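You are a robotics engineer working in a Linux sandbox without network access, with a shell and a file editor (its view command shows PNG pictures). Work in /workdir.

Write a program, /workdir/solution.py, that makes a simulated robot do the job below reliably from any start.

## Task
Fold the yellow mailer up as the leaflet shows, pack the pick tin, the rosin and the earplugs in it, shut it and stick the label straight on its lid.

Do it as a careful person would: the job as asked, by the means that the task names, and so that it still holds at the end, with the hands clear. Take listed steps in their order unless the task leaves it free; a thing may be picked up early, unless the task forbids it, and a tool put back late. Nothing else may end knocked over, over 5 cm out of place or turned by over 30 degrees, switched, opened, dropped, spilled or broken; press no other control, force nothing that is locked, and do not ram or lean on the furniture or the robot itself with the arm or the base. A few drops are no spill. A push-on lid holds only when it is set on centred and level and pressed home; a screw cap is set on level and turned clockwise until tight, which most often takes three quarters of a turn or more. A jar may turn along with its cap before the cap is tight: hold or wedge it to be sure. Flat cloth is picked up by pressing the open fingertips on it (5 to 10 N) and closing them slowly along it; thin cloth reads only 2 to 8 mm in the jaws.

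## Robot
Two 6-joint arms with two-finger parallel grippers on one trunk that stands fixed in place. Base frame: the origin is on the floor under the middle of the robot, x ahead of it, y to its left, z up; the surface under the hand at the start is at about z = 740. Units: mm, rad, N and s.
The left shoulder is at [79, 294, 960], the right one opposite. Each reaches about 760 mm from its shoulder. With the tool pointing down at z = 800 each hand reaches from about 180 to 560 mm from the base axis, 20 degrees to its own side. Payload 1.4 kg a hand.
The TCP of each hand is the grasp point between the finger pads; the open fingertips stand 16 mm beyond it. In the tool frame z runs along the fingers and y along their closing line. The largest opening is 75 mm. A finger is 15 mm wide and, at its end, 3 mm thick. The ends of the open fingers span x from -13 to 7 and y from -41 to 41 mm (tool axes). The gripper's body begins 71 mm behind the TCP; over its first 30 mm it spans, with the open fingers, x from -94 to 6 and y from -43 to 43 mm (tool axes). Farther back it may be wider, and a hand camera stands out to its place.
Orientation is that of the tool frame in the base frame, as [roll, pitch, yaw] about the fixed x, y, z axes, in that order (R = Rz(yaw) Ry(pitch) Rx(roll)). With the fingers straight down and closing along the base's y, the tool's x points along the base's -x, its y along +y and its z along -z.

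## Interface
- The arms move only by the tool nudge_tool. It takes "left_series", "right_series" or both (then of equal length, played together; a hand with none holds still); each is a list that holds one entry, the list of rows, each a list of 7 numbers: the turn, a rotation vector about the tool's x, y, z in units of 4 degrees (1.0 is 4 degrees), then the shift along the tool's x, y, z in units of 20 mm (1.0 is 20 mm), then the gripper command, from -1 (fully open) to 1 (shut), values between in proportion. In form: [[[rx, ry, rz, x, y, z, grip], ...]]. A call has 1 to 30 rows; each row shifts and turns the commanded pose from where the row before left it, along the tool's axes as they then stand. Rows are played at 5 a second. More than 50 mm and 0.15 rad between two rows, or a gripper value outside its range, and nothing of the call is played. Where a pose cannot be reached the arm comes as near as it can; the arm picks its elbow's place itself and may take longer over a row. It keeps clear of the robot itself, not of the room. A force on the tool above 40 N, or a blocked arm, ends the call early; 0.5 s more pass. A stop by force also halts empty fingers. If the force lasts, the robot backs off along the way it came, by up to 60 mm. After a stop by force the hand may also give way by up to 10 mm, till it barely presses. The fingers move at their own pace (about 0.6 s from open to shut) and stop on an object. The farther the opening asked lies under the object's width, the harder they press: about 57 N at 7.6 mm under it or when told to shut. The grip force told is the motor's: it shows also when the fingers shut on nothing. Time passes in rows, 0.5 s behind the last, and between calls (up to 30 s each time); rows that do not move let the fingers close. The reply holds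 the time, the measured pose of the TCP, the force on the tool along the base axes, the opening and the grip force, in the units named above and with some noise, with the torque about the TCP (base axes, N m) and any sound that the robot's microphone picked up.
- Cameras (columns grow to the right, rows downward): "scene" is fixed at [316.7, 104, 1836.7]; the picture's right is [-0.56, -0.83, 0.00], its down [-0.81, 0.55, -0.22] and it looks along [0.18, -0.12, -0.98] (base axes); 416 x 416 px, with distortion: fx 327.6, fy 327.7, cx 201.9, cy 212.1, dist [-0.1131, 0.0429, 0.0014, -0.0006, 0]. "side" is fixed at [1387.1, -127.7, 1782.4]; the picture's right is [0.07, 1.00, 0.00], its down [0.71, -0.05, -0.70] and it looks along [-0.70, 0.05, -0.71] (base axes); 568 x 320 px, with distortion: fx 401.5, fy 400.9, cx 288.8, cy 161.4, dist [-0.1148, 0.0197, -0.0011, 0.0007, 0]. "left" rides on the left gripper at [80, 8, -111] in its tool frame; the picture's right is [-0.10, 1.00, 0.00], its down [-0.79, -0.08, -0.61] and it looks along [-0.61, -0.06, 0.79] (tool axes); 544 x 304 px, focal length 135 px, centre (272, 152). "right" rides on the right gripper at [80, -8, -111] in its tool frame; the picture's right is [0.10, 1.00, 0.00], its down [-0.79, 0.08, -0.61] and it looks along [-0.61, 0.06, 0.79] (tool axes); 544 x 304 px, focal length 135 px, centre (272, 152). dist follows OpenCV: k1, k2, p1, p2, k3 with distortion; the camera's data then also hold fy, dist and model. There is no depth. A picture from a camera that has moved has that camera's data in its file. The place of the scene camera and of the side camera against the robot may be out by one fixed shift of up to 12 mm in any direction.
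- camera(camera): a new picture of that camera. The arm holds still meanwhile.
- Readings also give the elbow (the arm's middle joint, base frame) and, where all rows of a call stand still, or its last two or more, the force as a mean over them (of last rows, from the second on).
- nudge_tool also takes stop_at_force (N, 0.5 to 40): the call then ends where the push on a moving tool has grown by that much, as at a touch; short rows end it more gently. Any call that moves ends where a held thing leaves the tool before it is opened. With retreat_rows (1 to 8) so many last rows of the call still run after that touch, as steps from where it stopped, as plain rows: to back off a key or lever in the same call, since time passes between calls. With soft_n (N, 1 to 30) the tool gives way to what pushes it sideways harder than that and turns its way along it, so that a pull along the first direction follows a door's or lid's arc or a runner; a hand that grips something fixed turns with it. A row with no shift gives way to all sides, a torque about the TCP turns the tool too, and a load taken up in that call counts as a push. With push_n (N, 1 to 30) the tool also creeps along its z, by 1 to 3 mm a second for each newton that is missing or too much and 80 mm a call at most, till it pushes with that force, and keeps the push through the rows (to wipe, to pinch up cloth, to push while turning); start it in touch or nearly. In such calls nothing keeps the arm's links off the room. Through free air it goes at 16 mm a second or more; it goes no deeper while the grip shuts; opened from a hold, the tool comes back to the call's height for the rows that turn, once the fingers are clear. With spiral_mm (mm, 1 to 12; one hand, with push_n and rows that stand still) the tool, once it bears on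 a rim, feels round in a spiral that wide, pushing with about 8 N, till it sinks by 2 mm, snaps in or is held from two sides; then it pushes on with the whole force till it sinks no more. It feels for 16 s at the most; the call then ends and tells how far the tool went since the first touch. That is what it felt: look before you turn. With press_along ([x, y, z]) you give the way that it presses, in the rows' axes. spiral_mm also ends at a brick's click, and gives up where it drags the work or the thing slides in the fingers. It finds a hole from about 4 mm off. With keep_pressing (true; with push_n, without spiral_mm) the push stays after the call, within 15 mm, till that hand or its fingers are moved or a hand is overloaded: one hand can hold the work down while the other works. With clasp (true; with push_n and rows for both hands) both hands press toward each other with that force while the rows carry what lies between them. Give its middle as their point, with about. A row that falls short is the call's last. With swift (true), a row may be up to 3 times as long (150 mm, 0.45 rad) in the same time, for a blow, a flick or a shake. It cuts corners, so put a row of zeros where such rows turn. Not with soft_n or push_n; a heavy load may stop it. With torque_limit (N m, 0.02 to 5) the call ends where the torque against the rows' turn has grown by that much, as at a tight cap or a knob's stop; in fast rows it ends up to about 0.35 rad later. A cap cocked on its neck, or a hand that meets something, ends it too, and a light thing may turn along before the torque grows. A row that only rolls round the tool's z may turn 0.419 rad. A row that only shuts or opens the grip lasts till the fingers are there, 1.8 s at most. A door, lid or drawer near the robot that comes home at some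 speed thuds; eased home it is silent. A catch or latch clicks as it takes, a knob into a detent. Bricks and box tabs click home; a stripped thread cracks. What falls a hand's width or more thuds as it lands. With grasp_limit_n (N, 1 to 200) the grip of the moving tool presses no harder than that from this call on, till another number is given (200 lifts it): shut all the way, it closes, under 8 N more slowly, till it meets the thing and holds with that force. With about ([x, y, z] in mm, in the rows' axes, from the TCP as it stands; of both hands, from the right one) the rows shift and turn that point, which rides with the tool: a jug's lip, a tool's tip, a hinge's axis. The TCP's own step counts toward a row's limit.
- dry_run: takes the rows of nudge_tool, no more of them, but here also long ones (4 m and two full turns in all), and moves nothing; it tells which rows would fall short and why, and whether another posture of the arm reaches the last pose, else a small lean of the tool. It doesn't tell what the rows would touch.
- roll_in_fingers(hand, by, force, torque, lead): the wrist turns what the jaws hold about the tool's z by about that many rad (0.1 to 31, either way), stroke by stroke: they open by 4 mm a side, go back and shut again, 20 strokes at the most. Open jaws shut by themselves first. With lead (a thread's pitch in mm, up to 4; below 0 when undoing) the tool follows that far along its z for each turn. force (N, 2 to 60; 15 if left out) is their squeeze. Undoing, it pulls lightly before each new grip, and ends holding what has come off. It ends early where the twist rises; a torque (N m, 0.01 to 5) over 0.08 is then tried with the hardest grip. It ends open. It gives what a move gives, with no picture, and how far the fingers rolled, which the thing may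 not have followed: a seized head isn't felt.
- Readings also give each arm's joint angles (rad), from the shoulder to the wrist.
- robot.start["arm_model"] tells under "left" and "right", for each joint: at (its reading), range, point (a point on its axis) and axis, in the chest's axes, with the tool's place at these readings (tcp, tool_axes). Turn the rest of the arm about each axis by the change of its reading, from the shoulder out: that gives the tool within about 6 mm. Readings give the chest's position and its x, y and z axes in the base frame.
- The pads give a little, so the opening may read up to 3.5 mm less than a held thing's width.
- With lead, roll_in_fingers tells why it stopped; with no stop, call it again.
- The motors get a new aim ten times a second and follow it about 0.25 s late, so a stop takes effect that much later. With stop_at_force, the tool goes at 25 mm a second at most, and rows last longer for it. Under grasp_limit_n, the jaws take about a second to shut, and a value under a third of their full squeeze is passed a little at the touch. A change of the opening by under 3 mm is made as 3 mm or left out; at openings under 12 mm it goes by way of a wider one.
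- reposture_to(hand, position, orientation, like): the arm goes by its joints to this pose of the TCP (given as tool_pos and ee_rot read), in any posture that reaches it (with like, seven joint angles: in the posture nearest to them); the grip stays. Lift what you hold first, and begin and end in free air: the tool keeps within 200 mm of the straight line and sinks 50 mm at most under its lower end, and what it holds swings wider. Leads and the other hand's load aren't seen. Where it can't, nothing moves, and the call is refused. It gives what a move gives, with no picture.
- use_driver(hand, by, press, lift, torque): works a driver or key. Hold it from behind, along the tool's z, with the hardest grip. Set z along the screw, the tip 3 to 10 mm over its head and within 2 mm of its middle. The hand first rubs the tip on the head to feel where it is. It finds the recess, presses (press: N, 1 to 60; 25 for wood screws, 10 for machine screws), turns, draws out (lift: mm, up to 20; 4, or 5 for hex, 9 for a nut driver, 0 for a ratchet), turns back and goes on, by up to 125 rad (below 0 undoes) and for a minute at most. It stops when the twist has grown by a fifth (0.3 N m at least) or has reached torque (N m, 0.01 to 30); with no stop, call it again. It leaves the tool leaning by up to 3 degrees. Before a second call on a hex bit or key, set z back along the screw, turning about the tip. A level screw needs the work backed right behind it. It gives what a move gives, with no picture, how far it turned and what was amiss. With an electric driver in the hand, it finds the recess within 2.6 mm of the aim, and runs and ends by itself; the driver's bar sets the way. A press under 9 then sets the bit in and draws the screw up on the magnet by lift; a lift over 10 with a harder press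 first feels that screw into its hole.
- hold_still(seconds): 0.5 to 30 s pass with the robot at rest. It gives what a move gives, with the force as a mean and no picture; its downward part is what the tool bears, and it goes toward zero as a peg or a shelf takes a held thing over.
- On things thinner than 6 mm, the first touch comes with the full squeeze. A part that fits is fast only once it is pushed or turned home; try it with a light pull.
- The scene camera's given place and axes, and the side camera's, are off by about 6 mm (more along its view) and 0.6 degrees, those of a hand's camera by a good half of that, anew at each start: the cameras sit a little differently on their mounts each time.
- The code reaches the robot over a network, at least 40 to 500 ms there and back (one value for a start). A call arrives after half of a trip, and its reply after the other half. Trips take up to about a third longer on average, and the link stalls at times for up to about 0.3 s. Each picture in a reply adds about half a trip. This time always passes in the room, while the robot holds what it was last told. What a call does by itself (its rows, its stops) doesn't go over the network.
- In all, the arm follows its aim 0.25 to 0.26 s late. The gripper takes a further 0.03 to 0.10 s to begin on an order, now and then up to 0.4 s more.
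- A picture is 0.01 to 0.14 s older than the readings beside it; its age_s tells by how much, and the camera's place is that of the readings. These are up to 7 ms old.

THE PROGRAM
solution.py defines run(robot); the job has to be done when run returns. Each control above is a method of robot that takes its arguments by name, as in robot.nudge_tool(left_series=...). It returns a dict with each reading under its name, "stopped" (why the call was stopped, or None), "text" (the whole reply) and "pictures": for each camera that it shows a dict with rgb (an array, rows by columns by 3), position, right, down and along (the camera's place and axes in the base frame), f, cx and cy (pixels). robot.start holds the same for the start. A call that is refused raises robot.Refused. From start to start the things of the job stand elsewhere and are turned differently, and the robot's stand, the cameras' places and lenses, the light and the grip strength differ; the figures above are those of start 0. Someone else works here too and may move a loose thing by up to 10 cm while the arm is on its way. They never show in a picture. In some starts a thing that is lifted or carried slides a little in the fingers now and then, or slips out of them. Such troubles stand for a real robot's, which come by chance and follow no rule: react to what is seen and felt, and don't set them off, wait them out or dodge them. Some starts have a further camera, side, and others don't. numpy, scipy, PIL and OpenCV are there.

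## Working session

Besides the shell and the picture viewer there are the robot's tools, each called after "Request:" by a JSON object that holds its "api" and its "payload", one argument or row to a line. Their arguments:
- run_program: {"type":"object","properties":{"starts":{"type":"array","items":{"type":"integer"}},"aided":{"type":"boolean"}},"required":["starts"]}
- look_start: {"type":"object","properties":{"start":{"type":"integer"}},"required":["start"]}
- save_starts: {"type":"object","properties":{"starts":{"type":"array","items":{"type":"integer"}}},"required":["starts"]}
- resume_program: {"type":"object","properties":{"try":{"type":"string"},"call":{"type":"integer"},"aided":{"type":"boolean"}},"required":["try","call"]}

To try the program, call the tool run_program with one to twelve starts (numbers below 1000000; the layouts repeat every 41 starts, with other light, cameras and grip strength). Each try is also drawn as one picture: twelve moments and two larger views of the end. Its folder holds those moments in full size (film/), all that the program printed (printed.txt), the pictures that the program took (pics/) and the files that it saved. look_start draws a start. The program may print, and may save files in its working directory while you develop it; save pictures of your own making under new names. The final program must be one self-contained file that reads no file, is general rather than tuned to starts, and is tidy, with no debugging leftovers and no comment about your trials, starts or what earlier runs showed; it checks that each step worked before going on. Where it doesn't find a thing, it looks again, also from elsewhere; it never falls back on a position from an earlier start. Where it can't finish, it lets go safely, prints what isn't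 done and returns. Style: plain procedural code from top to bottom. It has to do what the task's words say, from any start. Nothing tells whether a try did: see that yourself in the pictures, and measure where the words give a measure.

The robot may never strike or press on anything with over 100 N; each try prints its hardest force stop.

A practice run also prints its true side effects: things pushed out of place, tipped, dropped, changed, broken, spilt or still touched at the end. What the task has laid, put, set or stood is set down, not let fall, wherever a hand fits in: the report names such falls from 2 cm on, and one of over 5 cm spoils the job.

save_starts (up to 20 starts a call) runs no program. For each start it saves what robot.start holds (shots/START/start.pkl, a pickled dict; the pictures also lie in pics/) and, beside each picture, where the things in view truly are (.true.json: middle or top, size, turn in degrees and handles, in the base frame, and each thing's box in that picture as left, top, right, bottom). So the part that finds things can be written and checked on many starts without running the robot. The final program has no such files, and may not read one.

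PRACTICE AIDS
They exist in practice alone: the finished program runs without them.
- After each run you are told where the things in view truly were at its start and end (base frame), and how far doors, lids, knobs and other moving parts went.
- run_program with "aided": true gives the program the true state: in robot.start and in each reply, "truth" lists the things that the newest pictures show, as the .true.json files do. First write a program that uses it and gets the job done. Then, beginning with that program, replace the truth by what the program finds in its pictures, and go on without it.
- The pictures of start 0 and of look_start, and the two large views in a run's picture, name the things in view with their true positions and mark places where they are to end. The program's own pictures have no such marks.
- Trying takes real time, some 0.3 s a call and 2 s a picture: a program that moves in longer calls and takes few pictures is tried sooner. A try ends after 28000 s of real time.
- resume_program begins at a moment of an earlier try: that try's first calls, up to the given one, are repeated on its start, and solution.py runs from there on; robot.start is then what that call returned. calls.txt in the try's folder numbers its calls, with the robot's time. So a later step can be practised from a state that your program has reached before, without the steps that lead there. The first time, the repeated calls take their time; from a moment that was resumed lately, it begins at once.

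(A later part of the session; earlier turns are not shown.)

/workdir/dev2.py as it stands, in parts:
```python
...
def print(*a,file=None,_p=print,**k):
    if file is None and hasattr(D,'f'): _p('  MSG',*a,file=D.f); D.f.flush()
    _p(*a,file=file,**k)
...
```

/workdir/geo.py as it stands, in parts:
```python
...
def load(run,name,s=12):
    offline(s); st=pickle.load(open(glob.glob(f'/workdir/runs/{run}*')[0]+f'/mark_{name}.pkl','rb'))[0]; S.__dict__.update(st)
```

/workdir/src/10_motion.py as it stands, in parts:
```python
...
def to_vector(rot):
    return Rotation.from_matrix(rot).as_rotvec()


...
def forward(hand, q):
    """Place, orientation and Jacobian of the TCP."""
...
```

```bash
cd /workdir; cat src/40_fold.py
```

```text
# ---------------------------------------------------------------- holding and sliding

def spot(x, y, z=0):
    """The place in the room of a point in the mailer's frame."""
    return vec(S.mailer['x'], S.mailer['y'], TABLE) + along(x, y, z)


def along(x, y, z=0):
    """A direction of the mailer's frame in the room."""
    return rot_z(S.mailer['yaw']) @ (x, y, z)


def facing(hand, *angles):
    """A hand's orientation in the mailer's frame."""
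    return rot_z(S.mailer['yaw']) @ hand_tool(hand, *angles)


def lowest_corner(rot, y=0):
    """The corner of the fingertips that touches first from above."""
    return TIP + (-5 * np.clip(rot[2, 0] / 0.1, -1, 1), y, 0)


def backed_off(way, by):
    return Way(way.point - by * way.rot[:, 2], way.rot, tip=way.tip)


def raised(way, by, down=0):
    return way._replace(point=way.point + by * UP, force=way.force - down * UP)


def together(ways, step=30, rest=0):
    play({hand: plan(hand, ways[hand], step) for hand in ways}, rest)


def press(ways, force, jaws):
    """Come down with these hands and keep pressing."""
    for hand, way in ways.items():
        travel(hand, raised(way, 35), jaws)
        S.arm[hand].holding = way
    together({hand: [raised(way, 10)] for hand, way in ways.items()}, step=20)
    together({hand: [raised(way, 0, min(3, force)), raised(way, 0, force)] for hand, way in ways.items()}, step=4, rest=1)


def hold(hand, point, rot, force, jaws=SHUT):
    press({hand: Way(point, rot, tip=lowest_corner(rot))}, force, jaws)


def lean(hand, force):
    """Change the force of a hand that holds the mailer down."""
    move(hand, S.arm[hand].holding._replace(force=force), step=4, rest=1)


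def let_go(*hands):
    ways = {hand: S.arm[hand].holding for hand in hands}
    ways = {hand: way._replace(point=where(hand, way.tip).point * (1, 1, 0) + way.point * UP)
            for hand, way in ways.items()}
    together({hand: [way] for hand, way in ways.items()}, rest=1)
    together({hand: [raised(way, 10), raised(way, 35)] for hand, way in ways.items()})
    for hand in hands:
        S.arm[hand].holding = None


def withdraw():
    """Draw both hands back from whatever they were doing; one that carries nothing opens a little first."""
    for hand in sorted(HANDS, key=lambda hand: S.arm[hand].holding is not None):
        with contextlib.suppress(Mishap):
            take_over(hand)
            S.arm[hand].holding = None
            if not S.arm[hand].load:
                set_jaws(hand, min(OPEN, opening(hand) + 14), grasp_limit_n=200)
            if room(hand, S.arm[hand].goal)[0] < 15:
                move(hand, raised(backed_off(where(hand), 45), 10), step=10)


def attempt(what, step):
    try:
        step()
    except Mishap as trouble:
        print(f'{what}: {trouble}')
        withdraw()


def achieve(what, is_done, step, *creases, tries=4):
    """Take a step, look at these creases, and take it again until it is seen to have worked."""
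    for _ in range(tries):
        if is_done():
            return
        attempt(what, step)
        observe(*creases)
    if not is_done():
        raise GiveUp(what)


def pose():
    return vec(*(S.mailer[name] for name in ('x', 'y', 'yaw')))


def slide(points, *poses, force=9, roll=-10):
    """Slide the mailer through these poses under the fingertips of both hands; a hand that lags pushes harder."""
    def fingertip(hand):
        return Way(spot(*points[hand]), rot_z(S.mailer['yaw'] - middle) @ hand_tool(hand, 0, 0, roll))

    middle, push, extra = (S.mailer['yaw'] + poses[-1][2]) / 2, {}, dict.fromkeys(HANDS, np.zeros(3))
    press({hand: fingertip(hand) for hand in HANDS}, force, SHUT)
    height = {hand: (where(hand).point - fingertip(hand).point)[2] + 0.4 * force for hand in HANDS}
    path = [place for start, end in zip([pose(), *poses], poses)
            for place in np.linspace(start, end, 2 + int(np.linalg.norm((end - start) * (1, 1, 4)) / 16))[1:]]
    for number, place in enumerate(path + path[-1:] * 4):
        S.mailer.update(zip(('x', 'y', 'yaw'), place))
        for hand in HANDS:
            before, S.arm[hand].holding = S.arm[hand].holding, raised(fingertip(hand), height[hand])
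            if number < len(path):
                push[hand] = force * (0.33 * unit((S.arm[hand].holding.point - before.point) * (1, 1, 0)) - UP)
        together({hand: [S.arm[hand].holding._replace(force=push[hand] + extra[hand])] for hand in HANDS}, step=8)
        miss = {hand: (spot(*points[hand]) - where(hand).point) * (1, 1, 0) for hand in HANDS}
        if number >= len(path) - 1 and max(map(np.linalg.norm, miss.values())) < 3.5:
            break
        extra = {hand: limited(extra[hand] + miss[hand] / 9, 0.55 * force) for hand in HANDS}
    let_go(*HANDS)


def handy_points(*poses):
    """A point of the flat blank for each hand, such that both stay apart and within easy reach in these poses."""
    points = [*itertools.product((-35, 0, 35), range(-225, 226, 30), [CARD]),
              *itertools.product((-105, 95, 160), (-70, 0, 70), [CARD])]
    paths = np.array([[rot_z(yaw) @ point + (x, y, TABLE) for x, y, yaw in poses] for point in points])
    cramped = 3 * (270 - paths[..., 0]).clip(0) + 5 * (90 - box_distance(paths, S.things['feeder'])).clip(0)
    left, right = ((np.linalg.norm(paths - (60, side * 300, TABLE), axis=-1).clip(380) + cramped).max(axis=1)
                   for side in SIDE.values())
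    apart = (paths[:, None, :, 1] - paths[None, :, :, 1]).min(axis=-1)
    cost = np.maximum.outer(left, right) + 0.1 * np.add.outer(left, right) + 5 * (220 - apart).clip(0) + 0.02 * apart
    return {hand: points[index] for hand, index in zip(HANDS, np.unravel_index(cost.argmin(), cost.shape))}


def palm_on_wall(hand, down=0, height=80, cock=0):
    """The gripper's body on top of a side wall that stands between its fingers."""
    return Way(spot(-44, SIDE[hand] * (100 + 0.3 * cock), height - 62), facing(hand, 0, 40, cock), -down * UP,
               vec(6, 0, -71) - 62 * facing(hand, 0, 40)[2])


def drag(hand, target):
    """Move the open box by a finished side wall."""
    travel(hand, palm_on_wall(hand, height=170), 40)
    move(hand, palm_on_wall(hand, height=90), step=12, rest=1)
    set_jaws(hand, SHUT)
    S.mailer.update(zip(('x', 'y', 'yaw'), target))
    move(hand, palm_on_wall(hand, height=91), step=8, rest=1)
    settle(hand, 3)
    set_jaws(hand, 40)
    move(hand, palm_on_wall(hand, height=170), step=15)


def shift_mailer(target):
    """Move the mailer in the way that suits how far it is folded."""
    if S.mailer['lid'] > 80:
        slide({hand: (0, SIDE[hand] * 78, HEIGHT) for hand in HANDS}, target, force=6, roll=-24)
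    elif S.latched:
        drag(S.latched[0], target)
    elif S.mailer['back'] > 15:
        slide({hand: (0, SIDE[hand] * (225 if S.mailer[hand + ' inner'] < 8 else 140), CARD) for hand in HANDS}, target)
    else:
        poses = pose() * (1, 0, 1) + (0, target[1], 0), target
        slide(handy_points(pose(), *poses), *poses)


def put_at(x, y, yaw, within=(14, 4.5)):
    """Bring the mailer to this place, unless a half-folded side wall or lid leaves no hold for that."""
    for _ in range(4):
        if np.hypot(*(pose()[:2] - (x, y))) < within[0] and abs(S.mailer['yaw'] - yaw) < within[1]:
            return
        if 25 < S.mailer['lid'] < 80 or not S.latched and max(S.mailer[hand + ' outer'] for hand in HANDS) > 15:
            return
        attempt('moving the mailer', lambda: shift_mailer(vec(x, y, yaw)))
        observe()


# ---------------------------------------------------------------- front and back wall

def on_arc(name, x, y, angle):
    """With a crease at this angle: a point of its panel, the way out from the crease and the way it folds."""
    rot, shift = unfold({**S.mailer, name: angle})[name]
    return shift + rot @ (x, y, 0), rot @ (*PANELS[name].outward, 0), rot[:, 2]


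def pry(hand, name, x, y, to, tilt=0):
    """Raise a flat panel by its edge. The pad of the outer finger first lifts it a little by friction,
    then takes it again further up the pad and bends it over."""
    def at_edge(angle, push, bend=0.0, tilt=0, depth=0, gap=0):
        rot = facing(hand, 0, tilt, -10)
        point, outward, normal = on_arc(name, x, y, angle)
        tip = lowest_corner(rot, SIDE[hand] * 25) + depth * rot[2]
        return Way(point - CARD / 2 * normal + gap * outward + floor * UP, rot, bend * normal - push * outward, tip)

    def slipped(angle):
        way = at_edge(angle, 0)
        return np.linalg.norm(way.point - where(hand, way.tip).point) > 32

    floor, flat = 0, S.mailer[name] < 12
    travel(hand, raised(at_edge(0, 0, gap=8 if flat else 20, tilt=0 if flat else tilt), 40 if flat else 70), 50)
    lean(OTHER[hand], along(0, SIDE[hand] * 4.5, -21))
    for firm in (4, 6, 8) if flat else ():
        move(hand, raised(at_edge(0, 0, gap=7), 9), step=20, rest=1)
        settle(hand, 3)
        move(hand, raised(at_edge(0, 0, gap=6), 1, down=firm), step=2, rest=1)
        floor = where(hand, at_edge(0, 0).tip).point[2] - TABLE + 1
        for _ in range(5):
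            move(hand, raised(at_edge(0, 3), 0, down=1.5), step=2, rest=1)
            if felt(hand)[2] < 7:
                break
            floor += 0.7
        move(hand, raised(at_edge(0, 9), 0, down=3), step=3, rest=1)
        if not slipped(0):
            move(hand, *[at_edge(angle, 9, 1.4) for angle in range(4, 45, 4)], step=10, rest=3)
        lifted = not slipped(44)
        move(hand, *[at_edge(36, 6, 0.7)] * lifted, at_edge(28, 3), at_edge(24, 0, gap=12), step=8)
        if lifted:
            break
    move(hand, at_edge(10, 0, gap=14, tilt=tilt), raised(at_edge(0, 0, gap=10, tilt=tilt), 3), step=8, rest=1)
    move(hand, raised(at_edge(0, 6, tilt=tilt), 3), step=4, rest=1)
    move(hand, *[at_edge(angle, np.interp(angle, (45, 80), (6, 1)), 1.4, tilt, np.interp(angle, (45, 80), (7, 14)))
                 for angle in range(12, to + 1, 4)], step=10, rest=6)
    lean(OTHER[hand], -18 * UP)
    move(hand, *[at_edge(angle, 0, 0, tilt, 14) for angle in range(to - 10, 49, -10)], at_edge(50, 0, tilt=tilt, gap=25),
         step=15)
    S.mailer[name] = 45


# Which hand raises a wall by its ear, where and how askew it pinches, and the ear's angle on the way.
STROKE = (0, 30, 60, 90, 120, 146)
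RAISING = {'back': ('left', (108, 124, 0), 23, (42, 38, 27, 8, -10, -15)),
           'front': ('right', (-113, -128, 0), 31, (40, 37, 30, 6, -17, -24))}


def ear_grip(wall, angle, down=0, bend=None):
    """The grip on a wall's ear when the wall stands at this angle."""
    hand, point, askew, bends = RAISING[wall]
    ear = f'{hand} {wall} ear'
    rot, shift = unfold({**S.mailer, wall: angle, ear: np.interp(angle, STROKE, bends) if bend is None else bend})[ear]
    return Way(shift + rot @ point, rot @ rot_z(-askew) @ hand_tool(hand, roll=-90), -down * UP)


def pinch(hand, grip, jaws, approach=50):
    """Go along the fingers to this grip and shut them on the card."""
    travel(hand, backed_off(grip, approach), jaws)
    move(hand, backed_off(grip, approach - 12), step=6, rest=1)
    settle(hand)
    move(hand, grip, step=7, rest=1)
    set_jaws(hand, SHUT, rest=5)
    if opening(hand) < 1.2:
        raise Mishap('the fingers missed the card')


def raise_wall(wall):
    """Pry up an ear of the wall, pinch it and bend the wall far over by it, so that it stays upright."""
    hand, point, _, _ = RAISING[wall]
    ear, other = f'{hand} {wall} ear', OTHER[hand]
    if wall == 'back':
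        put_at(S.work[0], S.work[1], 12 + 0.1 * (S.work[0] - 345) + 0.07 * S.work[1])
    else:
        put_at(400 - 0.22 * S.work[1], S.work[1], 17 + 0.1 * S.work[1])
    if S.mailer[wall] < 20 and S.mailer[ear] < 28:
        hold(other, spot(15 * np.sign(point[0]), SIDE[other] * 5, CARD), facing(other, -70, 35), 18, OPEN)
        pry(hand, ear, 95 * np.sign(point[0]), SIDE[hand] * 155, 88)
        let_go(other)
        observe(ear)
        if S.mailer[ear] < 28:
            raise Mishap('the ear stayed flat')
    start = max(S.mailer[wall], 0)
    pinch(hand, ear_grip(wall, start, bend=S.mailer[ear]), 26)
    move(hand, *[ear_grip(wall, angle, 3) for angle in np.linspace(start, STROKE[-1], 38)], step=10, rest=1)
    if opening(hand) < 1.2:
        raise Mishap('the ear slipped out')
    wait(12)
    move(hand, *[ear_grip(wall, angle, 3) for angle in range(STROKE[-1], 89, -4)], step=10, rest=1)
    set_jaws(hand, 20)
    S.mailer.update({wall: 84, ear: 5})
    move(hand, backed_off(ear_grip(wall, 90), 45), step=15)


# ---------------------------------------------------------------- ears

# For the ears of each wall: where the fingertips push, and the hand's angles at 0 and at 145 degrees.
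TUCKING = {'back': (82, (-15, 5, -60), (15, 20, -60)), 'front': (-72, (-80, 45, 30), (-84, 50, 0))}


def bend_over(hand, name, behind, top, run_up=22):
    """Push a flap far over with the shut fingers and keep it there until its crease has given."""
    start = S.mailer[name]
    travel(hand, backed_off(behind(start - run_up), 45), SHUT)
    move(hand, backed_off(behind(start - run_up), 33), step=6, rest=1)
    settle(hand, 4)
    move(hand, behind(start - run_up), step=12, rest=1)
    move(hand, *[behind(angle, 1.5) for angle in np.linspace(start, top, int((top - start) / 8) + 2)], step=10, rest=2)
    wait(10)
    move(hand, *map(behind, range(top - 10, 64, -12)), backed_off(behind(66), 50), step=15)
    S.mailer[name] = 88


def hold_bottom(hand, force=18):
    x, roll = (14, 12) if hand == 'left' else (-5, 0)
    hold(hand, spot(x, SIDE[hand] * (22 if S.latched else 38), CARD), facing(hand, -90, 30, roll), force)


def fold_ear(hand, wall):
    def behind(angle, force=0):
        x, first, last = TUCKING[wall]
        point, _, normal = on_arc(ear, x, SIDE[hand] * 143, angle)
        rot = facing(hand, *(vec(*first) + (vec(*last) - first) * np.clip(angle / 145, 0, 1)))
        return Way(point - 6 * normal, rot, force * normal)

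    ear = f'{hand} {wall} ear'
    put_at(388 - 0.2 * S.work[1] if wall == 'back' else 400 + 0.12 * S.work[1], S.work[1], -1, within=(18, 4))
    hold_bottom(OTHER[hand])
    bend_over(hand, ear, behind, 148)
    let_go(OTHER[hand])


def straighten(wall):
    """Push a leaning wall upright again."""
    def behind(angle, force=0):
        x, y, angles = {'back': (95, 88, (-6, 4, -64)), 'front': (-117, 70, (-80, 35, 32))}[wall]
        point, _, normal = on_arc(wall, x, y, angle)
        return Way(point - 6 * normal, facing('left', *angles), force * normal)

    start = S.mailer[wall]
    hold_bottom('right')
    travel('left', backed_off(behind(start - 18), 35), SHUT)
    move('left', behind(start - 18), *[behind(angle, 1.3) for angle in np.linspace(start, 93, 5)], step=10, rest=2)
    move('left', behind(66), backed_off(behind(66), 80), step=12)
    S.mailer[wall] = 84
    let_go('right')


# ---------------------------------------------------------------- side walls

def inner_grip(hand, outer, inner, force=0):
    """The grip on an inner wall when it and the outer wall stand at these angles."""
    rot, shift = unfold({**S.mailer, hand + ' outer': outer, hand + ' rim': 0, hand + ' inner': inner})[hand + ' inner']
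    return Way(shift + rot @ (-30, SIDE[hand] * 230, 0), rot @ hand_tool(hand, 0, 15, -90),
               force * on_arc(hand + ' outer', 0, 0, outer)[2])


def astride(hand, outer, depth=28, lean=58, jaws=54, push=1.7):
    """Jaws round the fold of a side wall, the outer fingertip on the outer wall at depth under the fold."""
    point, _, normal = on_arc(hand + ' outer', 15, SIDE[hand] * (184 - depth), outer)
    return Way(point - CARD / 2 * normal, facing(hand, 0, 40, -lean), push * normal,
               TIP + (0, SIDE[hand] * jaws / 2, 0), jaws)


def inner_angle(hand):
    return S.mailer[hand + ' rim'] + S.mailer[hand + ' inner']


def lift_side(hand):
    """Pinch the inner wall and stand the outer wall up by it."""
    outer, inner = max(S.mailer[hand + ' outer'], 0), inner_angle(hand)
    pinch(hand, inner_grip(hand, outer, inner), 40)
    move(hand, *[inner_grip(hand, *angles, min(1.5, angles[0] / 10)) for angles in np.linspace((outer, inner), (90, 12), 19)],
         step=10, rest=2)
    wait(8)
    move(hand, *[inner_grip(hand, *angles) for angles in np.linspace((85, 20), (55, 32), 7)], step=10)
    set_jaws(hand, 30)
    S.mailer.update({hand + ' outer': 48, hand + ' inner': 40})
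    move(hand, backed_off(inner_grip(hand, 55, 32), 45), step=15)


def roll_side(hand):
    """Push the outer wall upright and close the jaws round the fold, so that the inner wall rolls in."""
    outer, inner = S.mailer[hand + ' outer'], hand + ' inner'
    start = backed_off(astride(hand, outer), 80)
    point, _, normal = on_arc(inner, 0, SIDE[hand] * 220, S.mailer[inner])
    beyond = (start.point - start.rot @ (0, SIDE[hand] * 54, 0) - point) @ normal    # of the upper fingertip
    travel(hand, start._replace(point=start.point - max(0, beyond + 28) * normal), 54)
    move(hand, astride(hand, outer, push=0), step=10, rest=2)
    move(hand, *[astride(hand, angle) for angle in np.linspace(outer, 90, 8)], step=10, rest=2)
    keys = (28, 58, 54), (34, 40, 50), (42, 15, 46), (52, 0, 34), (58, 0, 27)
    for first, last in zip(keys, keys[1:]):
        move(hand, *[astride(hand, 90, *values) for values in between(first, last, parts=4)], step=10, rest=1)
        if abs(lag(hand) @ along(0, 1)) > 16:
            raise Mishap('the inner wall does not roll in')
    S.mailer.update({f'{hand} {name}': 90 for name in ('outer', 'rim', 'inner')})


def latch(hand):
    """Press the inner wall's tabs into their slots. A tight grip would keep the wall from sinking, so the
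    loose jaws are cocked a little more before each press, until the tabs are over the slots and click."""
    clicks = S.clicks
    for cock in (0, 4, 6, 8, 10, 12, 14) * 2:
        with contextlib.suppress(Mishap):
            if cock == 0:
                move(hand, palm_on_wall(hand, height=84), palm_on_wall(hand, 8), jaws=24, step=5, rest=2)
                set_jaws(hand, SHUT)
                set_jaws(hand, 14)
            else:
                move(hand, palm_on_wall(hand, 3, cock=cock), step=4, rest=2)
                move(hand, palm_on_wall(hand, 25, cock=cock), step=4, rest=2)
        if S.clicks > clicks:
            S.latched.append(hand)
            with contextlib.suppress(Mishap):
                move(hand, palm_on_wall(hand, 8), palm_on_wall(hand, 24), jaws=20, step=4, rest=2)
            break
    else:
        S.mailer = bent({**S.mailer, hand + ' outer': 51}, hand + ' inner', 113)
    move(hand, palm_on_wall(hand, height=82), step=6, rest=1)
    set_jaws(hand, 26 if hand in S.latched else 60, rest=2)
    move(hand, palm_on_wall(hand, height=175), step=15)


def fold_side(hand):
    """Take a side wall one stage on: pry up its inner wall, stand it up, or roll it in."""
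    put_at(400, S.work[1], 0.03 * S.work[1], within=(25, 7))
    if S.mailer[hand + ' outer'] > 28:
        hold_bottom(OTHER[hand], 12)
        roll_side(hand)
        latch(hand)
    elif inner_angle(hand) > 32:
        hold_bottom(OTHER[hand], 12)
        lift_side(hand)
    else:
        hold_bottom(OTHER[hand])
        pry(hand, hand + ' inner', -10, SIDE[hand] * 257, 112, tilt=28)
    let_go(OTHER[hand])
```

```bash
cd /workdir; cat src/60_lid.py src/70_label.py src/25_paths.py; ls runs | tail -15
```

```text
# ---------------------------------------------------------------- the lid

def tuck_grip(hand, lid, tuck, down=0, askew=22, spin=0):
    rot, shift = unfold({**S.mailer, 'lid': lid, 'tuck': tuck})['tuck']
    return Way(shift + rot @ (295, SIDE[hand] * 62, 0), rot @ rot_z(-SIDE[hand] * askew) @ hand_tool(hand, 0, 0, -90, spin),
               -down * UP)


def fold_wing(hand):
    """One hand steadies the lid by its tuck flap while the other bends a wing in."""
    def behind(angle, force=0):
        point, _, normal = on_arc(wing, 183, SIDE[hand] * 139, angle)
        rot = facing(hand, *(vec(-3, 6, -56) + vec(18, 15, -4) * np.clip(angle / 145, 0, 1)))
        return Way(point - 6 * normal, rot, force * normal)

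    wing, other = hand + ' wing', OTHER[hand]
    grip = tuck_grip(other, S.mailer['lid'], S.mailer['tuck'])
    pinch(other, grip, 45)
    move(other, raised(grip, 0, down=4), rest=1)
    bend_over(hand, wing, behind, 148 if S.mailer[wing] < 60 else 154, np.interp(S.mailer[wing], (-15, 0, 60), (22, 36, 26)))
    move(other, grip, rest=1)
    set_jaws(other, 30, rest=2)
    move(other, backed_off(grip, 60), step=15)


def lid_tool(lean):
    return rot_z(S.mailer['yaw']) @ rot_y(-lean) @ hand_tool('left', -90, 48)


def astride_lid(lid, tuck, lean, jaws, down=4, off=CARD / 2):
    """Jaws round the fold between lid and tuck flap, the near fingertip on the flap."""
    point = on_panel('tuck', 294, 5, -off, {**S.mailer, 'lid': lid, 'tuck': tuck})
    return Way(point, lid_tool(lean), along(0.25 * down * (lean < 8), 0, -down), TIP + (5, -jaws / 2, 0), jaws)


def far_on_lid(lid, lean, jaws, down=3):
    """The far fingertip on the lid."""
    point = on_panel('lid', 203, 5, -CARD / 2, {**S.mailer, 'lid': lid})
    return Way(point, lid_tool(lean), -down * UP, TIP + (5, jaws / 2, 0), jaws)


def check_tuck():
    """See where the lid is, and from the near fingertip whether the flap is still folded far enough to go in."""
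    glance('right', 'lid')
    rot, shift = unfold(S.mailer)['lid']
    outward, _, inward = (where('left', TIP + (5, -opening('left') / 2, 0)).point - shift) @ rot - (248.3, 0, 0)
    S.mailer['tuck'] = np.degrees(np.arctan2(inward, outward)) + 2
    if S.mailer['tuck'] < min(105, 162 - S.mailer['lid']) or np.hypot(inward, outward) < 20:
        raise Mishap('the tuck flap has slipped')


def fold_tuck(lid):
    """The right hand bends the tuck flap down; the left one takes it over and folds it against the lid."""
    def grip(lid, tuck, down=4):
        return tuck_grip('right', lid, tuck, down, 12, 180)._replace(force=along(0.2 * down, 0, -down))

    start = S.mailer['lid'], S.mailer['tuck']
    pinch('right', grip(*start, 0), 45 if start[1] < 30 else 32)
    follow('right', [grip(*angles) for angles in between(start, (lid, 95), parts=6)] + [grip(lid, 95)] * 2, along(1, 0))
    S.mailer.update(lid=lid, tuck=92)
    glance('left')
    travel('left', astride_lid(lid, 92, 0, OPEN, 0, off=35), OPEN, rest=1)
    move('left', astride_lid(lid, 92, 0, OPEN, 0, off=10), step=6, rest=1)
    settle('left', 3)
    move('left', astride_lid(lid, 92, 0, OPEN, 3), astride_lid(lid, 92, 0, 55), step=4, rest=2)
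    snap('left')
    move('right', grip(lid, 92, 0), jaws=22, rest=3)
    move('right', backed_off(grip(lid, 92, 0), 60), step=12)
    travel('right', lookout('right'), OPEN)
    snap('right')
    follow('left', [astride_lid(lid, tuck, 0, jaws, 5) for tuck, jaws in
                    ((95, 55), (101, 55), (107, 50), (114, 46), (114, 46))], along(1, 0))
    S.mailer['tuck'] = 116
    check_tuck()


def press_lid():
    hold('left', spot(-35, 0, TOP), facing('left', -75, 30), 14)
    wait(8)
    let_go('left')


def shut_lid():
    """Swing the lid with its folded flap into the box, let the flap spring out and press the lid down."""
    if S.mailer['lid'] > 70:
        return press_lid()
    if S.mailer['tuck'] > 20:
        observe('lid', 'tuck')
    upright = 90 - S.mailer['back']
    fold_tuck(np.clip(S.mailer['lid'], upright + 10, upright + 18))
    move('left', *[astride_lid(lid, 116, lean, 46, down) for lid, lean, down in
                   between((S.mailer['lid'], 0, 5), (upright + 58, 29, 2), parts=14)], step=10, rest=1)
    follow('left', [astride_lid(upright + lid, 116, 34, 46, 2) for lid in (63, 66, 66)], UP)
    S.mailer['lid'] = upright + 65
    check_tuck()
    if S.mailer['lid'] < upright + 52:
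        raise Mishap('the lid does not go down')
    move('left', *[far_on_lid(upright + lid, *values) for lid, *values in between((66, 34, 46), (68, 10, 55), (72, 5, 74))],
         step=10, rest=2)
    snap('right')
    move('left', *[far_on_lid(upright + lid, 5, 74) for lid in range(76, 91, 3)], far_on_lid(upright + 90, 5, 74, 12),
         step=10, rest=2)
    wait(8)
    move('left', far_on_lid(upright + 90, 5, 74, 0), far_on_lid(upright + 30, 5, 74, 0), step=15)
    S.mailer.update({'back': 89, 'front': 89, 'lid': 91, 'tuck': 96, 'left wing': 91, 'right wing': 91})


# ---------------------------------------------------------------- the label

LABEL_PLACE = (0, -20)      # its middle in the mailer's frame


def label_tool(yaw):
    return tool(yaw, 40, 0, 90)


def peel_label():
    """Lift the end that stands out over the feeder with the lower finger, pinch it and draw the label off."""
    def on_label(x, y=0, z=0):
        return S.label.middle + rot_z(S.label.yaw) @ (x, y, z)

    def under(angle, jaws=42, back=0):
        return Way(on_label(-15 - back - 30 * cos(angle), 0, 30 * sin(angle)), label_tool(S.label.yaw),
                   tip=vec(0, -jaws / 2, -2), jaws=jaws)

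    seek_label()
    travel('right', backed_off(under(-12, back=14), 45), 42, rest=1)
    snap('right')
    move('right', under(-12, back=14), step=8, rest=1)
    settle('right')
    move('right', *map(under, range(-12, 51, 6)), step=4, rest=1)
    settle('right')
    move('right', *[under(50, jaws) for jaws in (35, 28, 22, 16, 10, 5, 0)], rest=4)
    grip = S.arm['right'].source = under(50, 0)
    move('right', *[grip._replace(point=grip.point + rot_z(S.label.yaw) @ (ahead, 0, up))
                    for ahead, up in ((2, 12), (10, 30), (22, 50), (24, 90))], step=4, rest=1)
    view = snap('right')
    pixels = project(view, np.array([on_label(x, y) for x in (0, 15, 30) for y in (-20, 0, 20)]))
    if np.median(np.nan_to_num(sample(tint(view, 'label'), pixels), nan=-1)) > 0:
        raise Mishap('the label is still on its feeder')
    del S.things['label']
    S.arm['right'].load = [(x, 0, z, 16) for x in (-18, 18) for z in (30, 55, 80)]


def lay_label():
    """Set the label's far end on the lid, lay the rest down behind it and slip the fingers off."""
    def laying(back, height, jaws=SHUT):
        point = spot(LABEL_PLACE[0] + LABEL[0] / 2 - back, LABEL_PLACE[1], TOP + height)
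        return Way(point, label_tool(S.mailer['yaw']), tip=vec(0, -jaws / 2, 28), jaws=jaws)

    travel('right', laying(38, 90))
    move('right', laying(38, 60), step=8, rest=1)
    settle('right')
    snap('left')
    move('right', laying(38, 46), laying(55, 27), laying(60, 12), laying(63, 1), step=4, rest=2)
    snap('left')
    S.arm['right'].load = []
    hold('left', spot(28, -8, TOP), facing('left', -75, 42), 12)
    move('right', *[laying(63, 1, jaws) for jaws in (8, 16, 24)], rest=2)
    move('right', laying(73, -1, 24), laying(98, -2, 24), laying(123, 1, 24), step=4, rest=1)
    travel('right', lookout('right'))
    let_go('left')
    for x in (0, -30):
        hold('left', spot(LABEL_PLACE[0] + x, LABEL_PLACE[1], TOP), facing('left', -75, 30), 10)
        let_go('left')


def stick_label():
    if not S.arm['right'].load:
        put_at(380, -30, 26, within=(20, 7))
        peel_label()
    lay_label()


def label_on_lid():
    return not S.arm['right'].load and any(find_thing(view, 'label', spot(*LABEL_PLACE, TOP), 25)[0] for view in S.views)


# ---------------------------------------------------------------- ways through free air

FINGER = [(0, 2, 10, 6), (-8, 3, -2, 9), (-2, 5, -18, 9), (-20, 4, -14, 9), (-34, 6, -28, 10), (-6, 9, -38, 13),
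          (-50, 9, -42, 12), (-28, 12, -52, 15), (-2, 13, -58, 14), (-68, 12, -56, 14), (-88, 13, -62, 13)]
RAIL = [(x, y, -82, 16) for x in (-82, -56, -32, -6) for y in (-37, -12, 12, 37)]
MOTORS = [(-44, 0, -112, 34), (-44, 0, -140, 34), (-44, 0, -168, 34)]
CAMERA = [(82, 0, -112, 22), (52, 0, -120, 12), (28, 0, -122, 12), (2, 0, -122, 14)]


def arm_balls(hand):
    """Balls that fill an arm's shape: for each joint, the centres and radii of those that it carries."""
    arm = S.arm[hand]
    shoulder, elbow, wrist, hinge = arm.points[1:5]
    knee = wrist + 0.97 * turn(arm.axes[3], 0.24) @ (elbow - wrist)
    fingers = [(x, side * (y + arm.opening / 2), z, radius) for x, y, z, radius in FINGER for side in (1, -1)]
    balls = np.array(fingers + RAIL + MOTORS + CAMERA + arm.load, float)
    return {1: (np.linspace(shoulder, elbow, 7), np.full(7, 44)), 2: (np.linspace(knee, wrist, 8), np.full(8, 38)),
            3: (np.array([hinge + 30 * arm.axes[4], (wrist + hinge) / 2]), np.full(2, 38)),
            5: (arm.tcp + balls[:, :3] @ arm.rot.T, balls[:, 3])}


def balls_at(hand, postures):
    """The balls' centres for each of these postures, and their radii."""
    arm, balls = S.arm[hand], arm_balls(hand)
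    rot, shift, centres = np.eye(3)[None], np.zeros((1, 3)), []
    for joint, angles in enumerate((np.atleast_2d(postures) - arm.at).T):
        pivot = rot @ arm.points[joint] + shift
        rot = rot @ Rotation.from_rotvec(np.outer(angles, arm.axes[joint])).as_matrix()
        shift = pivot - rot @ arm.points[joint]
        if joint in balls:
            centres.append(balls[joint][0] @ rot.transpose(0, 2, 1) + shift[:, None])
    return np.concatenate(centres, axis=1), np.concatenate([radii for _, radii in balls.values()])


def card_distance(points, mailer, skip=()):
    """How far the points are from the mailer; 80 stands for more."""
    distance = np.full(points.shape[:-1], 80.0)
    for name, (rot, shift) in unfold(mailer).items():
        local, corners = (points - shift) @ rot, np.array(PANELS[name].outline, float)
        near = np.linalg.norm(local - local.clip((*corners.min(axis=0), 0), (*corners.max(axis=0), 0)), axis=-1) < 80
        if name not in skip and near.any():
            sides, offsets = np.roll(corners, -1, axis=0) - corners, local[near][:, None, :2] - corners
            cross = sides[:, 0] * offsets[..., 1] - sides[:, 1] * offsets[..., 0]
            shares = ((offsets * sides).sum(axis=-1) / (sides ** 2).sum(axis=-1)).clip(0, 1)
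            beside = np.linalg.norm(offsets - shares[..., None] * sides, axis=-1).min(axis=1)
            beside[(cross >= 0).all(axis=1) | (cross <= 0).all(axis=1)] = 0
            distance[near] = np.minimum(distance[near], np.hypot(beside, local[near][:, 2]) - CARD / 2)
    return distance


def box_distance(points, box):
    local = (points - box.middle) @ rot_z(box.yaw)
    return np.linalg.norm((np.abs(local) - np.array(box.size) / 2).clip(0), axis=-1)


def room(hand, postures, skip=()):
    """For each posture, how far the arm keeps from all around it that is not named in skip."""
    centres, radii = balls_at(hand, postures)
    others, sizes = balls_at(OTHER[hand], S.arm[OTHER[hand]].goal)
    gaps = [(cdist(centres.reshape(-1, 3), others[0]) - sizes).min(axis=1).reshape(centres.shape[:2]),
            card_distance(centres, S.mailer, skip), centres[..., 2] - TABLE + 100 * ('table' in skip)]
    gaps += [box_distance(centres, box) for name, box in S.things.items() if name not in skip]
    return (np.min(gaps, axis=0) - radii).min(axis=1)


def stations(start, end, step):
    return np.linspace(start, end, int(np.linalg.norm((end - start) * vec(1.3, 1, 1, 1, 1, 1)) / step) + 2)


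def route(hand, end):
    """The postures of a short way to the end that keeps clear of everything."""
    arm, chance = S.arm[hand], np.random.default_rng(1)
    ends = np.array([arm.goal, end])
    tight, places = room(hand, ends), balls_at(hand, ends)[0]

    def is_clear(postures, margin):
        away = np.linalg.norm(balls_at(hand, postures)[0][:, None] - places, axis=-1).mean(axis=-1)
        return room(hand, postures) > np.minimum(margin, (tight - 2 + away * margin / 150).min(axis=1))

    if is_clear(stations(*ends, 0.04), 25).all():
        return [end]
    nodes = [*ends, joints_for(hand, home(hand))]
    for posture in ends:
        tcp, rot, _ = forward(hand, posture)
        for back, up, out in itertools.product((0, 50, 110), (0, 50, 120), (0, 100)):
            point = tcp + rot @ TIP - back * rot[:, 2] + (0, SIDE[hand] * out, up)
            nodes.append(joints_for(hand, Way(point, rot), posture))
    nodes = np.array([node for node in nodes if node is not None])
    for margin in (25, 18, 12, 6):
        blend = chance.random((50, 1))
        more = blend * chance.choice(nodes, 50) + (1 - blend) * chance.choice(nodes, 50) + chance.normal(0, 0.2, (50, 6))
        usable = np.vstack([nodes[2:], more.clip(*joint_range(hand))])
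        usable = np.vstack([ends, usable[is_clear(usable, margin)]])
        lengths, tried = cdist(usable, usable) + 0.3, set()
        for _ in range(400):
            before, path = dijkstra(lengths, indices=1, return_predecessors=True)[1], [0]
            while before[path[-1]] >= 0:
                path.append(before[path[-1]])
            if path[-1] != 1:
                break
            legs = [leg for leg in zip(path, path[1:]) if leg not in tried]
            if not legs:
                return usable[path[1:]]
            leg = min(legs, key=min)
            tried.add(leg)
            if not is_clear(stations(*usable[list(leg)], 0.04), margin).all():
                lengths[leg] = lengths[leg[::-1]] = 0
    raise Mishap(f'the {hand} hand finds no free way')


def travel(hand, way, jaws=None, rest=0):
    """Go round all that is in the way; the jaws take their opening on the way."""
    arm, end = S.arm[hand], joints_for(hand, way)
    if end is None:
        raise Mishap(f'the {hand} hand cannot reach {np.round(way.point)}')
    if jaws is not None:
        arm.opening = jaws
    aims = []
    for posture in route(hand, end):
        aims += aims[-1:] + [aim_for(hand, q, np.zeros(3), TIP) for q in stations(arm.goal, posture, 0.12)[1:]]
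    play({hand: aims}, rest)
086_start2
086_start22
086_start7
087_start1
087_start11
087_start14
087_start19
087_start24
087_start26
087_start3
087_start30
087_start38
087_start4
087_start5
087_start8
```

```bash
cd /workdir; cat st.py; cat tr.py; cat lib.py; cat ed.py
```

```text
"""st.py run pattern [creases]: for calls whose stack has the pattern, miss of the moving hand, per start"""
import sys
exec(open('/workdir/dev2.py').read())
I=lambda v:','.join(str(int(round(x))) for x in v)
for d in sorted(glob.glob(f'/workdir/runs/{sys.argv[1]}_*')):
    T,S.arm=pickle.load(open(d+'/trace.pkl','rb')); out=[]; prev=None; last=-9
    for e in T:
        if sys.argv[2] in e['st'] and e['m']:
            m=e['m']; R=rot_z(-m['yaw'])
            h=max(HANDS,key=lambda h:np.abs(e[h]['goal']-prev[h]['goal']).max()+np.abs(e[h]['q']-prev[h]['q']).max())
            t,r,_=forward(h,e[h]['q']); g,gr,_=forward(h,e[h]['goal'])
            ks=[k if k in m else h+' '+k for k in sys.argv[3:]]
            if e['n']>last+3: out.append(f"\n  {e['n']}{h[0]}")
            last=e['n']; out.append(f"e{I(R@(t+r@TIP-g-gr@TIP))}["+I([m[k] for k in ks])+']')
        prev=e
    print(d.split('start')[-1],*out)
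"""tr.py run a b [creases]: per-call trace (tip in the true mailer's frame, miss to goal, force)"""
exec(open('/workdir/dev2.py').read())
T,S.arm=pickle.load(open(rundir(sys.argv[1])+'/trace.pkl','rb')); a,b=map(int,sys.argv[2:4]); prev=None
I=lambda v:','.join(str(int(round(x))) for x in v)
for e in T:
    if a<=e['n']<=b:
        m=e['m']; R=rot_z(-m['yaw']); o=vec(m['x'],m['y'],TABLE); out=[str(e['n']),'>'.join(e['st'].split('>')[1:3] or [e['st']])[:30].ljust(30),f"({m['x']:.0f},{m['y']:.0f},{m['yaw']:.0f})"+(f"t{e['tilt']}" if e['tilt'] else '')+(f"z{e['z']-741:.0f}" if e['z']>742 else '')]
        out+=[f'{AB(k)}{m[k]:.0f}' for k in CREASES if (abs(m[k]-prev['m'][k])>1.5 if prev else abs(m[k])>3)]
        for h in HANDS:
            d=e[h]
            if prev is None or np.abs(d['q']-prev[h]['q']).max()>.002 or abs(d['o']-prev[h]['o'])>1:
                t,r,_=forward(h,d['q']); g,gr,_=forward(h,d['goal']); p=t+r@TIP
                out.append(f"| {h[0]} {I(R@(p-o))} e{I(R@(p-g-gr@TIP))} r{np.degrees(np.linalg.norm(to_vector(r@gr.T))):.0f} F{I(-R@d['f'])} o{d['o']:.0f}")
        print(*out,file=sys.stdout); prev=e
import glob
for _f in sorted(glob.glob('/workdir/src/*.py')): exec(compile(open(_f).read(),_f,'exec'))
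import pickle,time,sys
def offline(s=0):
    begin(SimpleNamespace(start=pickle.load(open(f'/workdir/shots/{s}/start.pkl','rb'))))
np.set_printoptions(suppress=True,precision=1,linewidth=200)
import types
_m=sys.modules['waymod']=types.ModuleType('waymod'); _m.Way=Way; Way.__module__='waymod'
_m.Box=Box; Box.__module__='waymod'
def rundir(r): return sorted(glob.glob(f'/workdir/runs/{r}*'))[0]
def sub(f,a,b,n=1):
    f=f if '.' in f else __import__('glob').glob(f'/workdir/src/{f}*')[0]
    s=open(f).read(); assert s.count(a)>=1,(f,a); open(f,'w').write(s.replace(a,b) if n==0 else s.replace(a,b,n))
def put(f,name,new):
    """replace top-level function name by new text"""
    import re
    f=f if '.' in f else __import__('glob').glob(f'/workdir/src/{f}*')[0]
    s=open(f).read(); m=re.search(r'^def '+name+r'\(.*?(?=^\S|\Z)',s,re.S|re.M); assert m,name
    tail=m[0][len(m[0].rstrip('\n')):]
    open(f,'w').write(s[:m.start()]+(new.strip('\n')+tail if new else '')+s[m.end():])
```

```bash
cd /workdir; cat > sy.py <<'EOF'
"""sy.py run: miss at lookouts (free air)"""
exec(open('/workdir/dev2.py').read())
for d in sorted(glob.glob(f'/workdir/runs/{sys.argv[1]}_*')):
    T,S.arm=pickle.load(open(d+'/trace.pkl','rb')); out=[]; allm=[]
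    for i,e in enumerate(T):
        if 'observe' in e['st'] and (i+1==len(T) or T[i+1]['n']>e['n']+1):
            for h in HANDS:
                t,r,_=forward(h,e[h]['q']); g,gr,_=forward(h,e[h]['goal'])
                mm,dg=np.linalg.norm(t-g),np.degrees(np.linalg.norm(to_vector(r@gr.T))); allm.append((mm,dg))
                if mm>5 or dg>1.2: out.append(f"{e['n']}{h[0]} {mm:.0f}/{dg:.1f}")
    print(d.split('start')[-1],'median',np.median(allm,0),len(allm),*out)
EOF
python sy.py 087; grep -h "^  !" runs/087_start{4,8}/out.txt | cut -c1-260
```

```text
1 median [2.1 0.4] 58 565l 3/1.4 594l 2/1.2
11 median [2.3 0.5] 62 250r 6/0.9 542l 5/1.4 631l 5/1.4
14 median [2.2 0.5] 64 602l 6/1.4 655l 6/1.1
19 median [2.9 0.5] 64 146r 7/1.3 415l 5/0.7 468r 5/1.2 604r 4/1.5 638l 3/1.4 638r 5/1.0 666l 2/1.3 666r 5/0.9 699l 4/1.2 699r 5/0.9 809r 4/1.4 854r 6/1.6
24 median [1.7 0.3] 58
26 median [2.6 0.5] 78 217r 6/0.8 359r 5/0.8 406r 9/1.4 550r 5/0.9 722l 5/1.2 882r 5/0.9
3 median [2.8 0.3] 46 229l 6/1.0 303l 5/0.5 366r 6/0.4 571r 6/1.0
30 median [2.3 0.5] 70 394l 5/0.6 439l 9/3.9 464l 8/4.3 486l 8/4.4 542l 5/1.5 594l 5/1.2
38 median [2.  0.3] 74 600l 5/1.3
4 median [2.8 1.2] 70 236r 19/0.4 255r 19/0.3 272r 20/0.3 291r 12/1.3 308r 18/0.3 327l 2/1.7 327r 7/1.4 345l 3/1.8 358l 3/1.9 358r 5/1.5 384l 5/1.9 406l 7/2.3 582r 3/3.6 616l 4/1.9 616r 3/3.7 645l 3/1.8 645r 2/3.8 683l 5/1.9 683r 3/3.9 708r 4/3.7 733l 2/1.6 733r 3/3.6 774l 7/1.2 774r 1/3.6 779r 6/3.7 784l 2/1.7 784r 7/3.8 827l 2/1.6 827r 10/4.5 832l 2/1.5 832r 9/4.4 849l 3/1.3 849r 3/4.0 854l 2/1.3 854r 5/4.0 893l 2/1.3 893r 6/3.3
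5 median [2.5 0.3] 64 100r 6/1.2 198l 5/0.6 454l 3/3.6 480l 3/3.4 501l 4/3.4 649l 6/0.9
8 median [3.8 1.2] 62 104l 5/0.3 219l 8/0.5 263r 20/0.5 283r 18/0.3 300r 18/0.2 316r 18/0.5 335r 18/0.5 352r 20/0.5 371l 4/1.4 371r 6/1.8 389l 3/1.5 402l 6/2.0 402r 6/1.6 429l 6/1.9 451l 7/2.0 451r 4/1.2 506l 2/1.7 530l 2/1.8 552l 5/2.0 597l 5/2.0 597r 4/3.8 624l 5/2.1 624r 4/3.9 653l 4/1.9 653r 4/3.8 682l 7/2.0 682r 4/3.9 706l 4/1.3 706r 4/3.7 728l 5/1.3 728r 5/3.7 768l 6/1.7 768r 3/3.6 783l 4/1.5 783r 5/3.6 799l 5/1.4 799r 3/3.8 806l 6/1.5 806r 5/3.5
  ! 231 attempt:79>raise_wall:277  ["right hand out of reach, approached as far as the arm can: row 1 (row 1: the arm can't take that pose from this posture; short by 0.0 mm and 0.07 rad)"]
  ! 320 attempt:79>fold_ear:316>bend_over:294 stopped in row 3 (right hand): the force on the tool passed its limit at 40 N (the reading []
  ! 482 attempt:79>fold_side:417>latch:397  ['heard: click, click']
  ! 562 attempt:79>fold_side:417>latch:397 stopped in row 7 (left hand): the force on the tool passed its limit at 40 N (the readings []
  ! 574 attempt:79>fold_side:417>latch:398  ['heard: click, click']
  ! 258 attempt:79>raise_wall:277  ["right hand out of reach, approached as far as the arm can: row 1 (row 1: the arm can't take that pose from this posture; short by 0.0 mm and 0.052 rad"]
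  ! 364 attempt:79>fold_ear:316>bend_over:294 stopped in row 4 (right hand): the force on the tool passed its limit at 48 N (the reading []
  ! 491 attempt:79>fold_side:417>latch:398 stopped in row 8 (right hand): the force on the tool passed its limit at 40 N (the reading []
  ! 497 attempt:79>fold_side:417>latch:397  ['heard: click, click']
  ! 577 attempt:79>fold_side:417>latch:397 stopped in row 5 (left hand): the force on the tool passed its limit at 40 N (the readings []
  ! 589 attempt:79>fold_side:417>latch:398  ['heard: click, click']
```

```bash
cd /workdir; sed -n 227,234p runs/087_start4/calls.txt | cut -c1-250; python tr.py 087_start4 226 237; cat > /tmp/q.py <<'EOF'
exec(open('/workdir/dev2.py').read())
np.set_printoptions(precision=2)
for d in sorted(glob.glob('/workdir/runs/087_*')):
    T,S.arm=pickle.load(open(d+'/trace.pkl','rb'))
    es=[e for e in T if 'raise_wall:27' in e['st'] and e['st'].endswith('276')]
    e=es[-1]; print(d[-8:],e['n'],e['right']['goal']-S.arm['right'].offset,e['right']['q']-S.arm['right'].offset,S.arm['right'].offset, np.round([e['m'][k] for k in ('x','y','yaw','front')]))
print(S.arm['right'].limits.T)
EOF
python /tmp/q.py
```

```text
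227 366.5 s nudge_tool
228 369.0 s nudge_tool
229 381.6 s hold_still
230 385.4 s nudge_tool
231 386.9 s nudge_tool
232 388.1 s nudge_tool
233 389.5 s nudge_tool
234 391.3 s nudge_tool
226 raise_wall:271>pinch:250       (397,11,17) back80 LBE10 LW-15 RFE38 | l 65,206,158 e0,0,-2 r0 F2,-1,1 o75 | r -116,-122,18 e-5,1,-2 r1 F0,0,-1 o2
227 raise_wall:272                 (408,13,17) front112 RFE-13 | l 54,207,158 e0,0,-2 r0 F1,-1,0 o75 | r -49,-127,53 e-19,-2,12 r35 F-1,2,-4 o2
228 raise_wall:272                 (409,13,16)t3z3 front140 RFE-23 | r -26,-125,47 e3,0,5 r3 F3,0,-5 o2
229 raise_wall:275                 (409,13,16)t1z2 front142 | r -25,-125,45 e3,0,3 r2 F2,-1,-4 o2
230 raise_wall:276                 (408,12,16) front90 RFE6 | l 51,209,158 e1,1,-2 r0 F1,0,1 o75 | r -61,-128,55 e2,-1,-1 r1 F1,-1,-4 o2
231 raise_wall:277                 (408,12,16) front84 | r -61,-128,56 e2,-1,0 r1 F0,0,0 o20
232 withdraw:72                    (408,12,16)
233 withdraw:72                    (408,12,16) | r -61,-129,56 e0,0,0 r0 F0,0,0 o34
234 withdraw:74                    (408,12,16) | r -60,-169,76 e-4,-2,-12 r1 F1,-1,0 o34
235 attempt:79><lambda             (408,12,16) | l 50,207,159 e-2,0,-1 r0 F1,0,1 o75 | r -60,-169,76 e-3,-2,-12 r1 F1,-1,0 o34
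236 attempt:79><lambda             (408,12,16) | l 51,207,159 e-1,0,-1 r0 F2,-1,1 o75 | r -76,-205,143 e-8,0,-17 r0 F-1,0,1 o75
7_start1 268 [0.05 1.07 1.52 1.16 0.67 0.94] [0.05 1.06 1.52 1.16 0.64 0.94] [ 0.01 -0.01 -0.   -0.06 -0.02 -0.01] [402.  25.  16.  89.]
_start11 262 [-0.01  0.99  1.69  0.99  0.59  0.93] [-0.01  0.99  1.69  0.99  0.62  0.92] [-0.02 -0.01 -0.    0.01  0.05  0.01] [375.  -3.  22.  91.]
_start14 265 [-0.02  1.05  1.55  1.13  0.65  0.87] [-0.02  1.05  1.55  1.13  0.63  0.87] [ 0.01 -0.    0.01 -0.02  0.01  0.02] [402.   3.  16.  90.]
_start19 238 [0.2  1.04 1.51 0.97 0.59 1.01] [0.2  1.06 1.5  0.96 0.59 1.  ] [-0.04  0.01  0.01  0.05  0.02  0.03] [390.  64.  21.  90.]
_start24 345 [0.14 1.13 1.38 1.14 0.63 0.92] [0.14 1.13 1.38 1.13 0.63 0.92] [ 0.03 -0.01  0.    0.   -0.    0.06] [388.  68.  25.  90.]
_start26 272 [0.27 1.14 1.31 1.07 0.64 1.04] [0.27 1.16 1.31 1.07 0.63 1.03] [-0.03  0.    0.01  0.05 -0.03  0.01] [369.  94.  33.  91.]
7_start3 267 [-0.03  1.06  1.55  1.13  0.65  0.88] [-0.03  1.07  1.54  1.14  0.61  0.87] [ 0.01 -0.02  0.   -0.01  0.01  0.01] [411.  -0.  14.  89.]
_start30 209 [-0.02  1.01  1.59  1.09  0.62  0.88] [-0.02  1.02  1.6   1.08  0.61  0.88] [ 0.01  0.01  0.01 -0.03  0.02  0.04] [395.   3.  19.  89.]
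_start38 272 [0.03 1.06 1.5  1.15 0.66 0.84] [0.03 1.07 1.49 1.13 0.67 0.84] [-0.04  0.01  0.01 -0.01  0.    0.04] [405.  -0.  19.  90.]
7_start4 230 [0.05 1.06 1.52 1.1  0.61 0.91] [0.04 1.07 1.52 1.1  0.61 0.92] [-0.03 -0.    0.    0.01  0.03  0.  ] [408.  12.  16.  90.]
7_start5 233 [-0.01  1.02  1.6   1.09  0.67  0.89] [-0.02  1.03  1.6   1.1   0.64  0.9 ] [-0.01  0.01  0.01 -0.02 -0.01 -0.  ] [385.  -3.  22.  90.]
7_start8 257 [-0.01  1.06  1.51  1.14  0.61  0.88] [-0.01  1.06  1.52  1.14  0.6   0.87] [ 0.   -0.    0.   -0.01  0.05  0.  ] [407.  -0.  16.  89.]
[[-2.58 -1.54  0.03 -1.54  0.03 -2.06]
 [ 3.02  2.06  3.05  1.54  3.11  2.06]]
```

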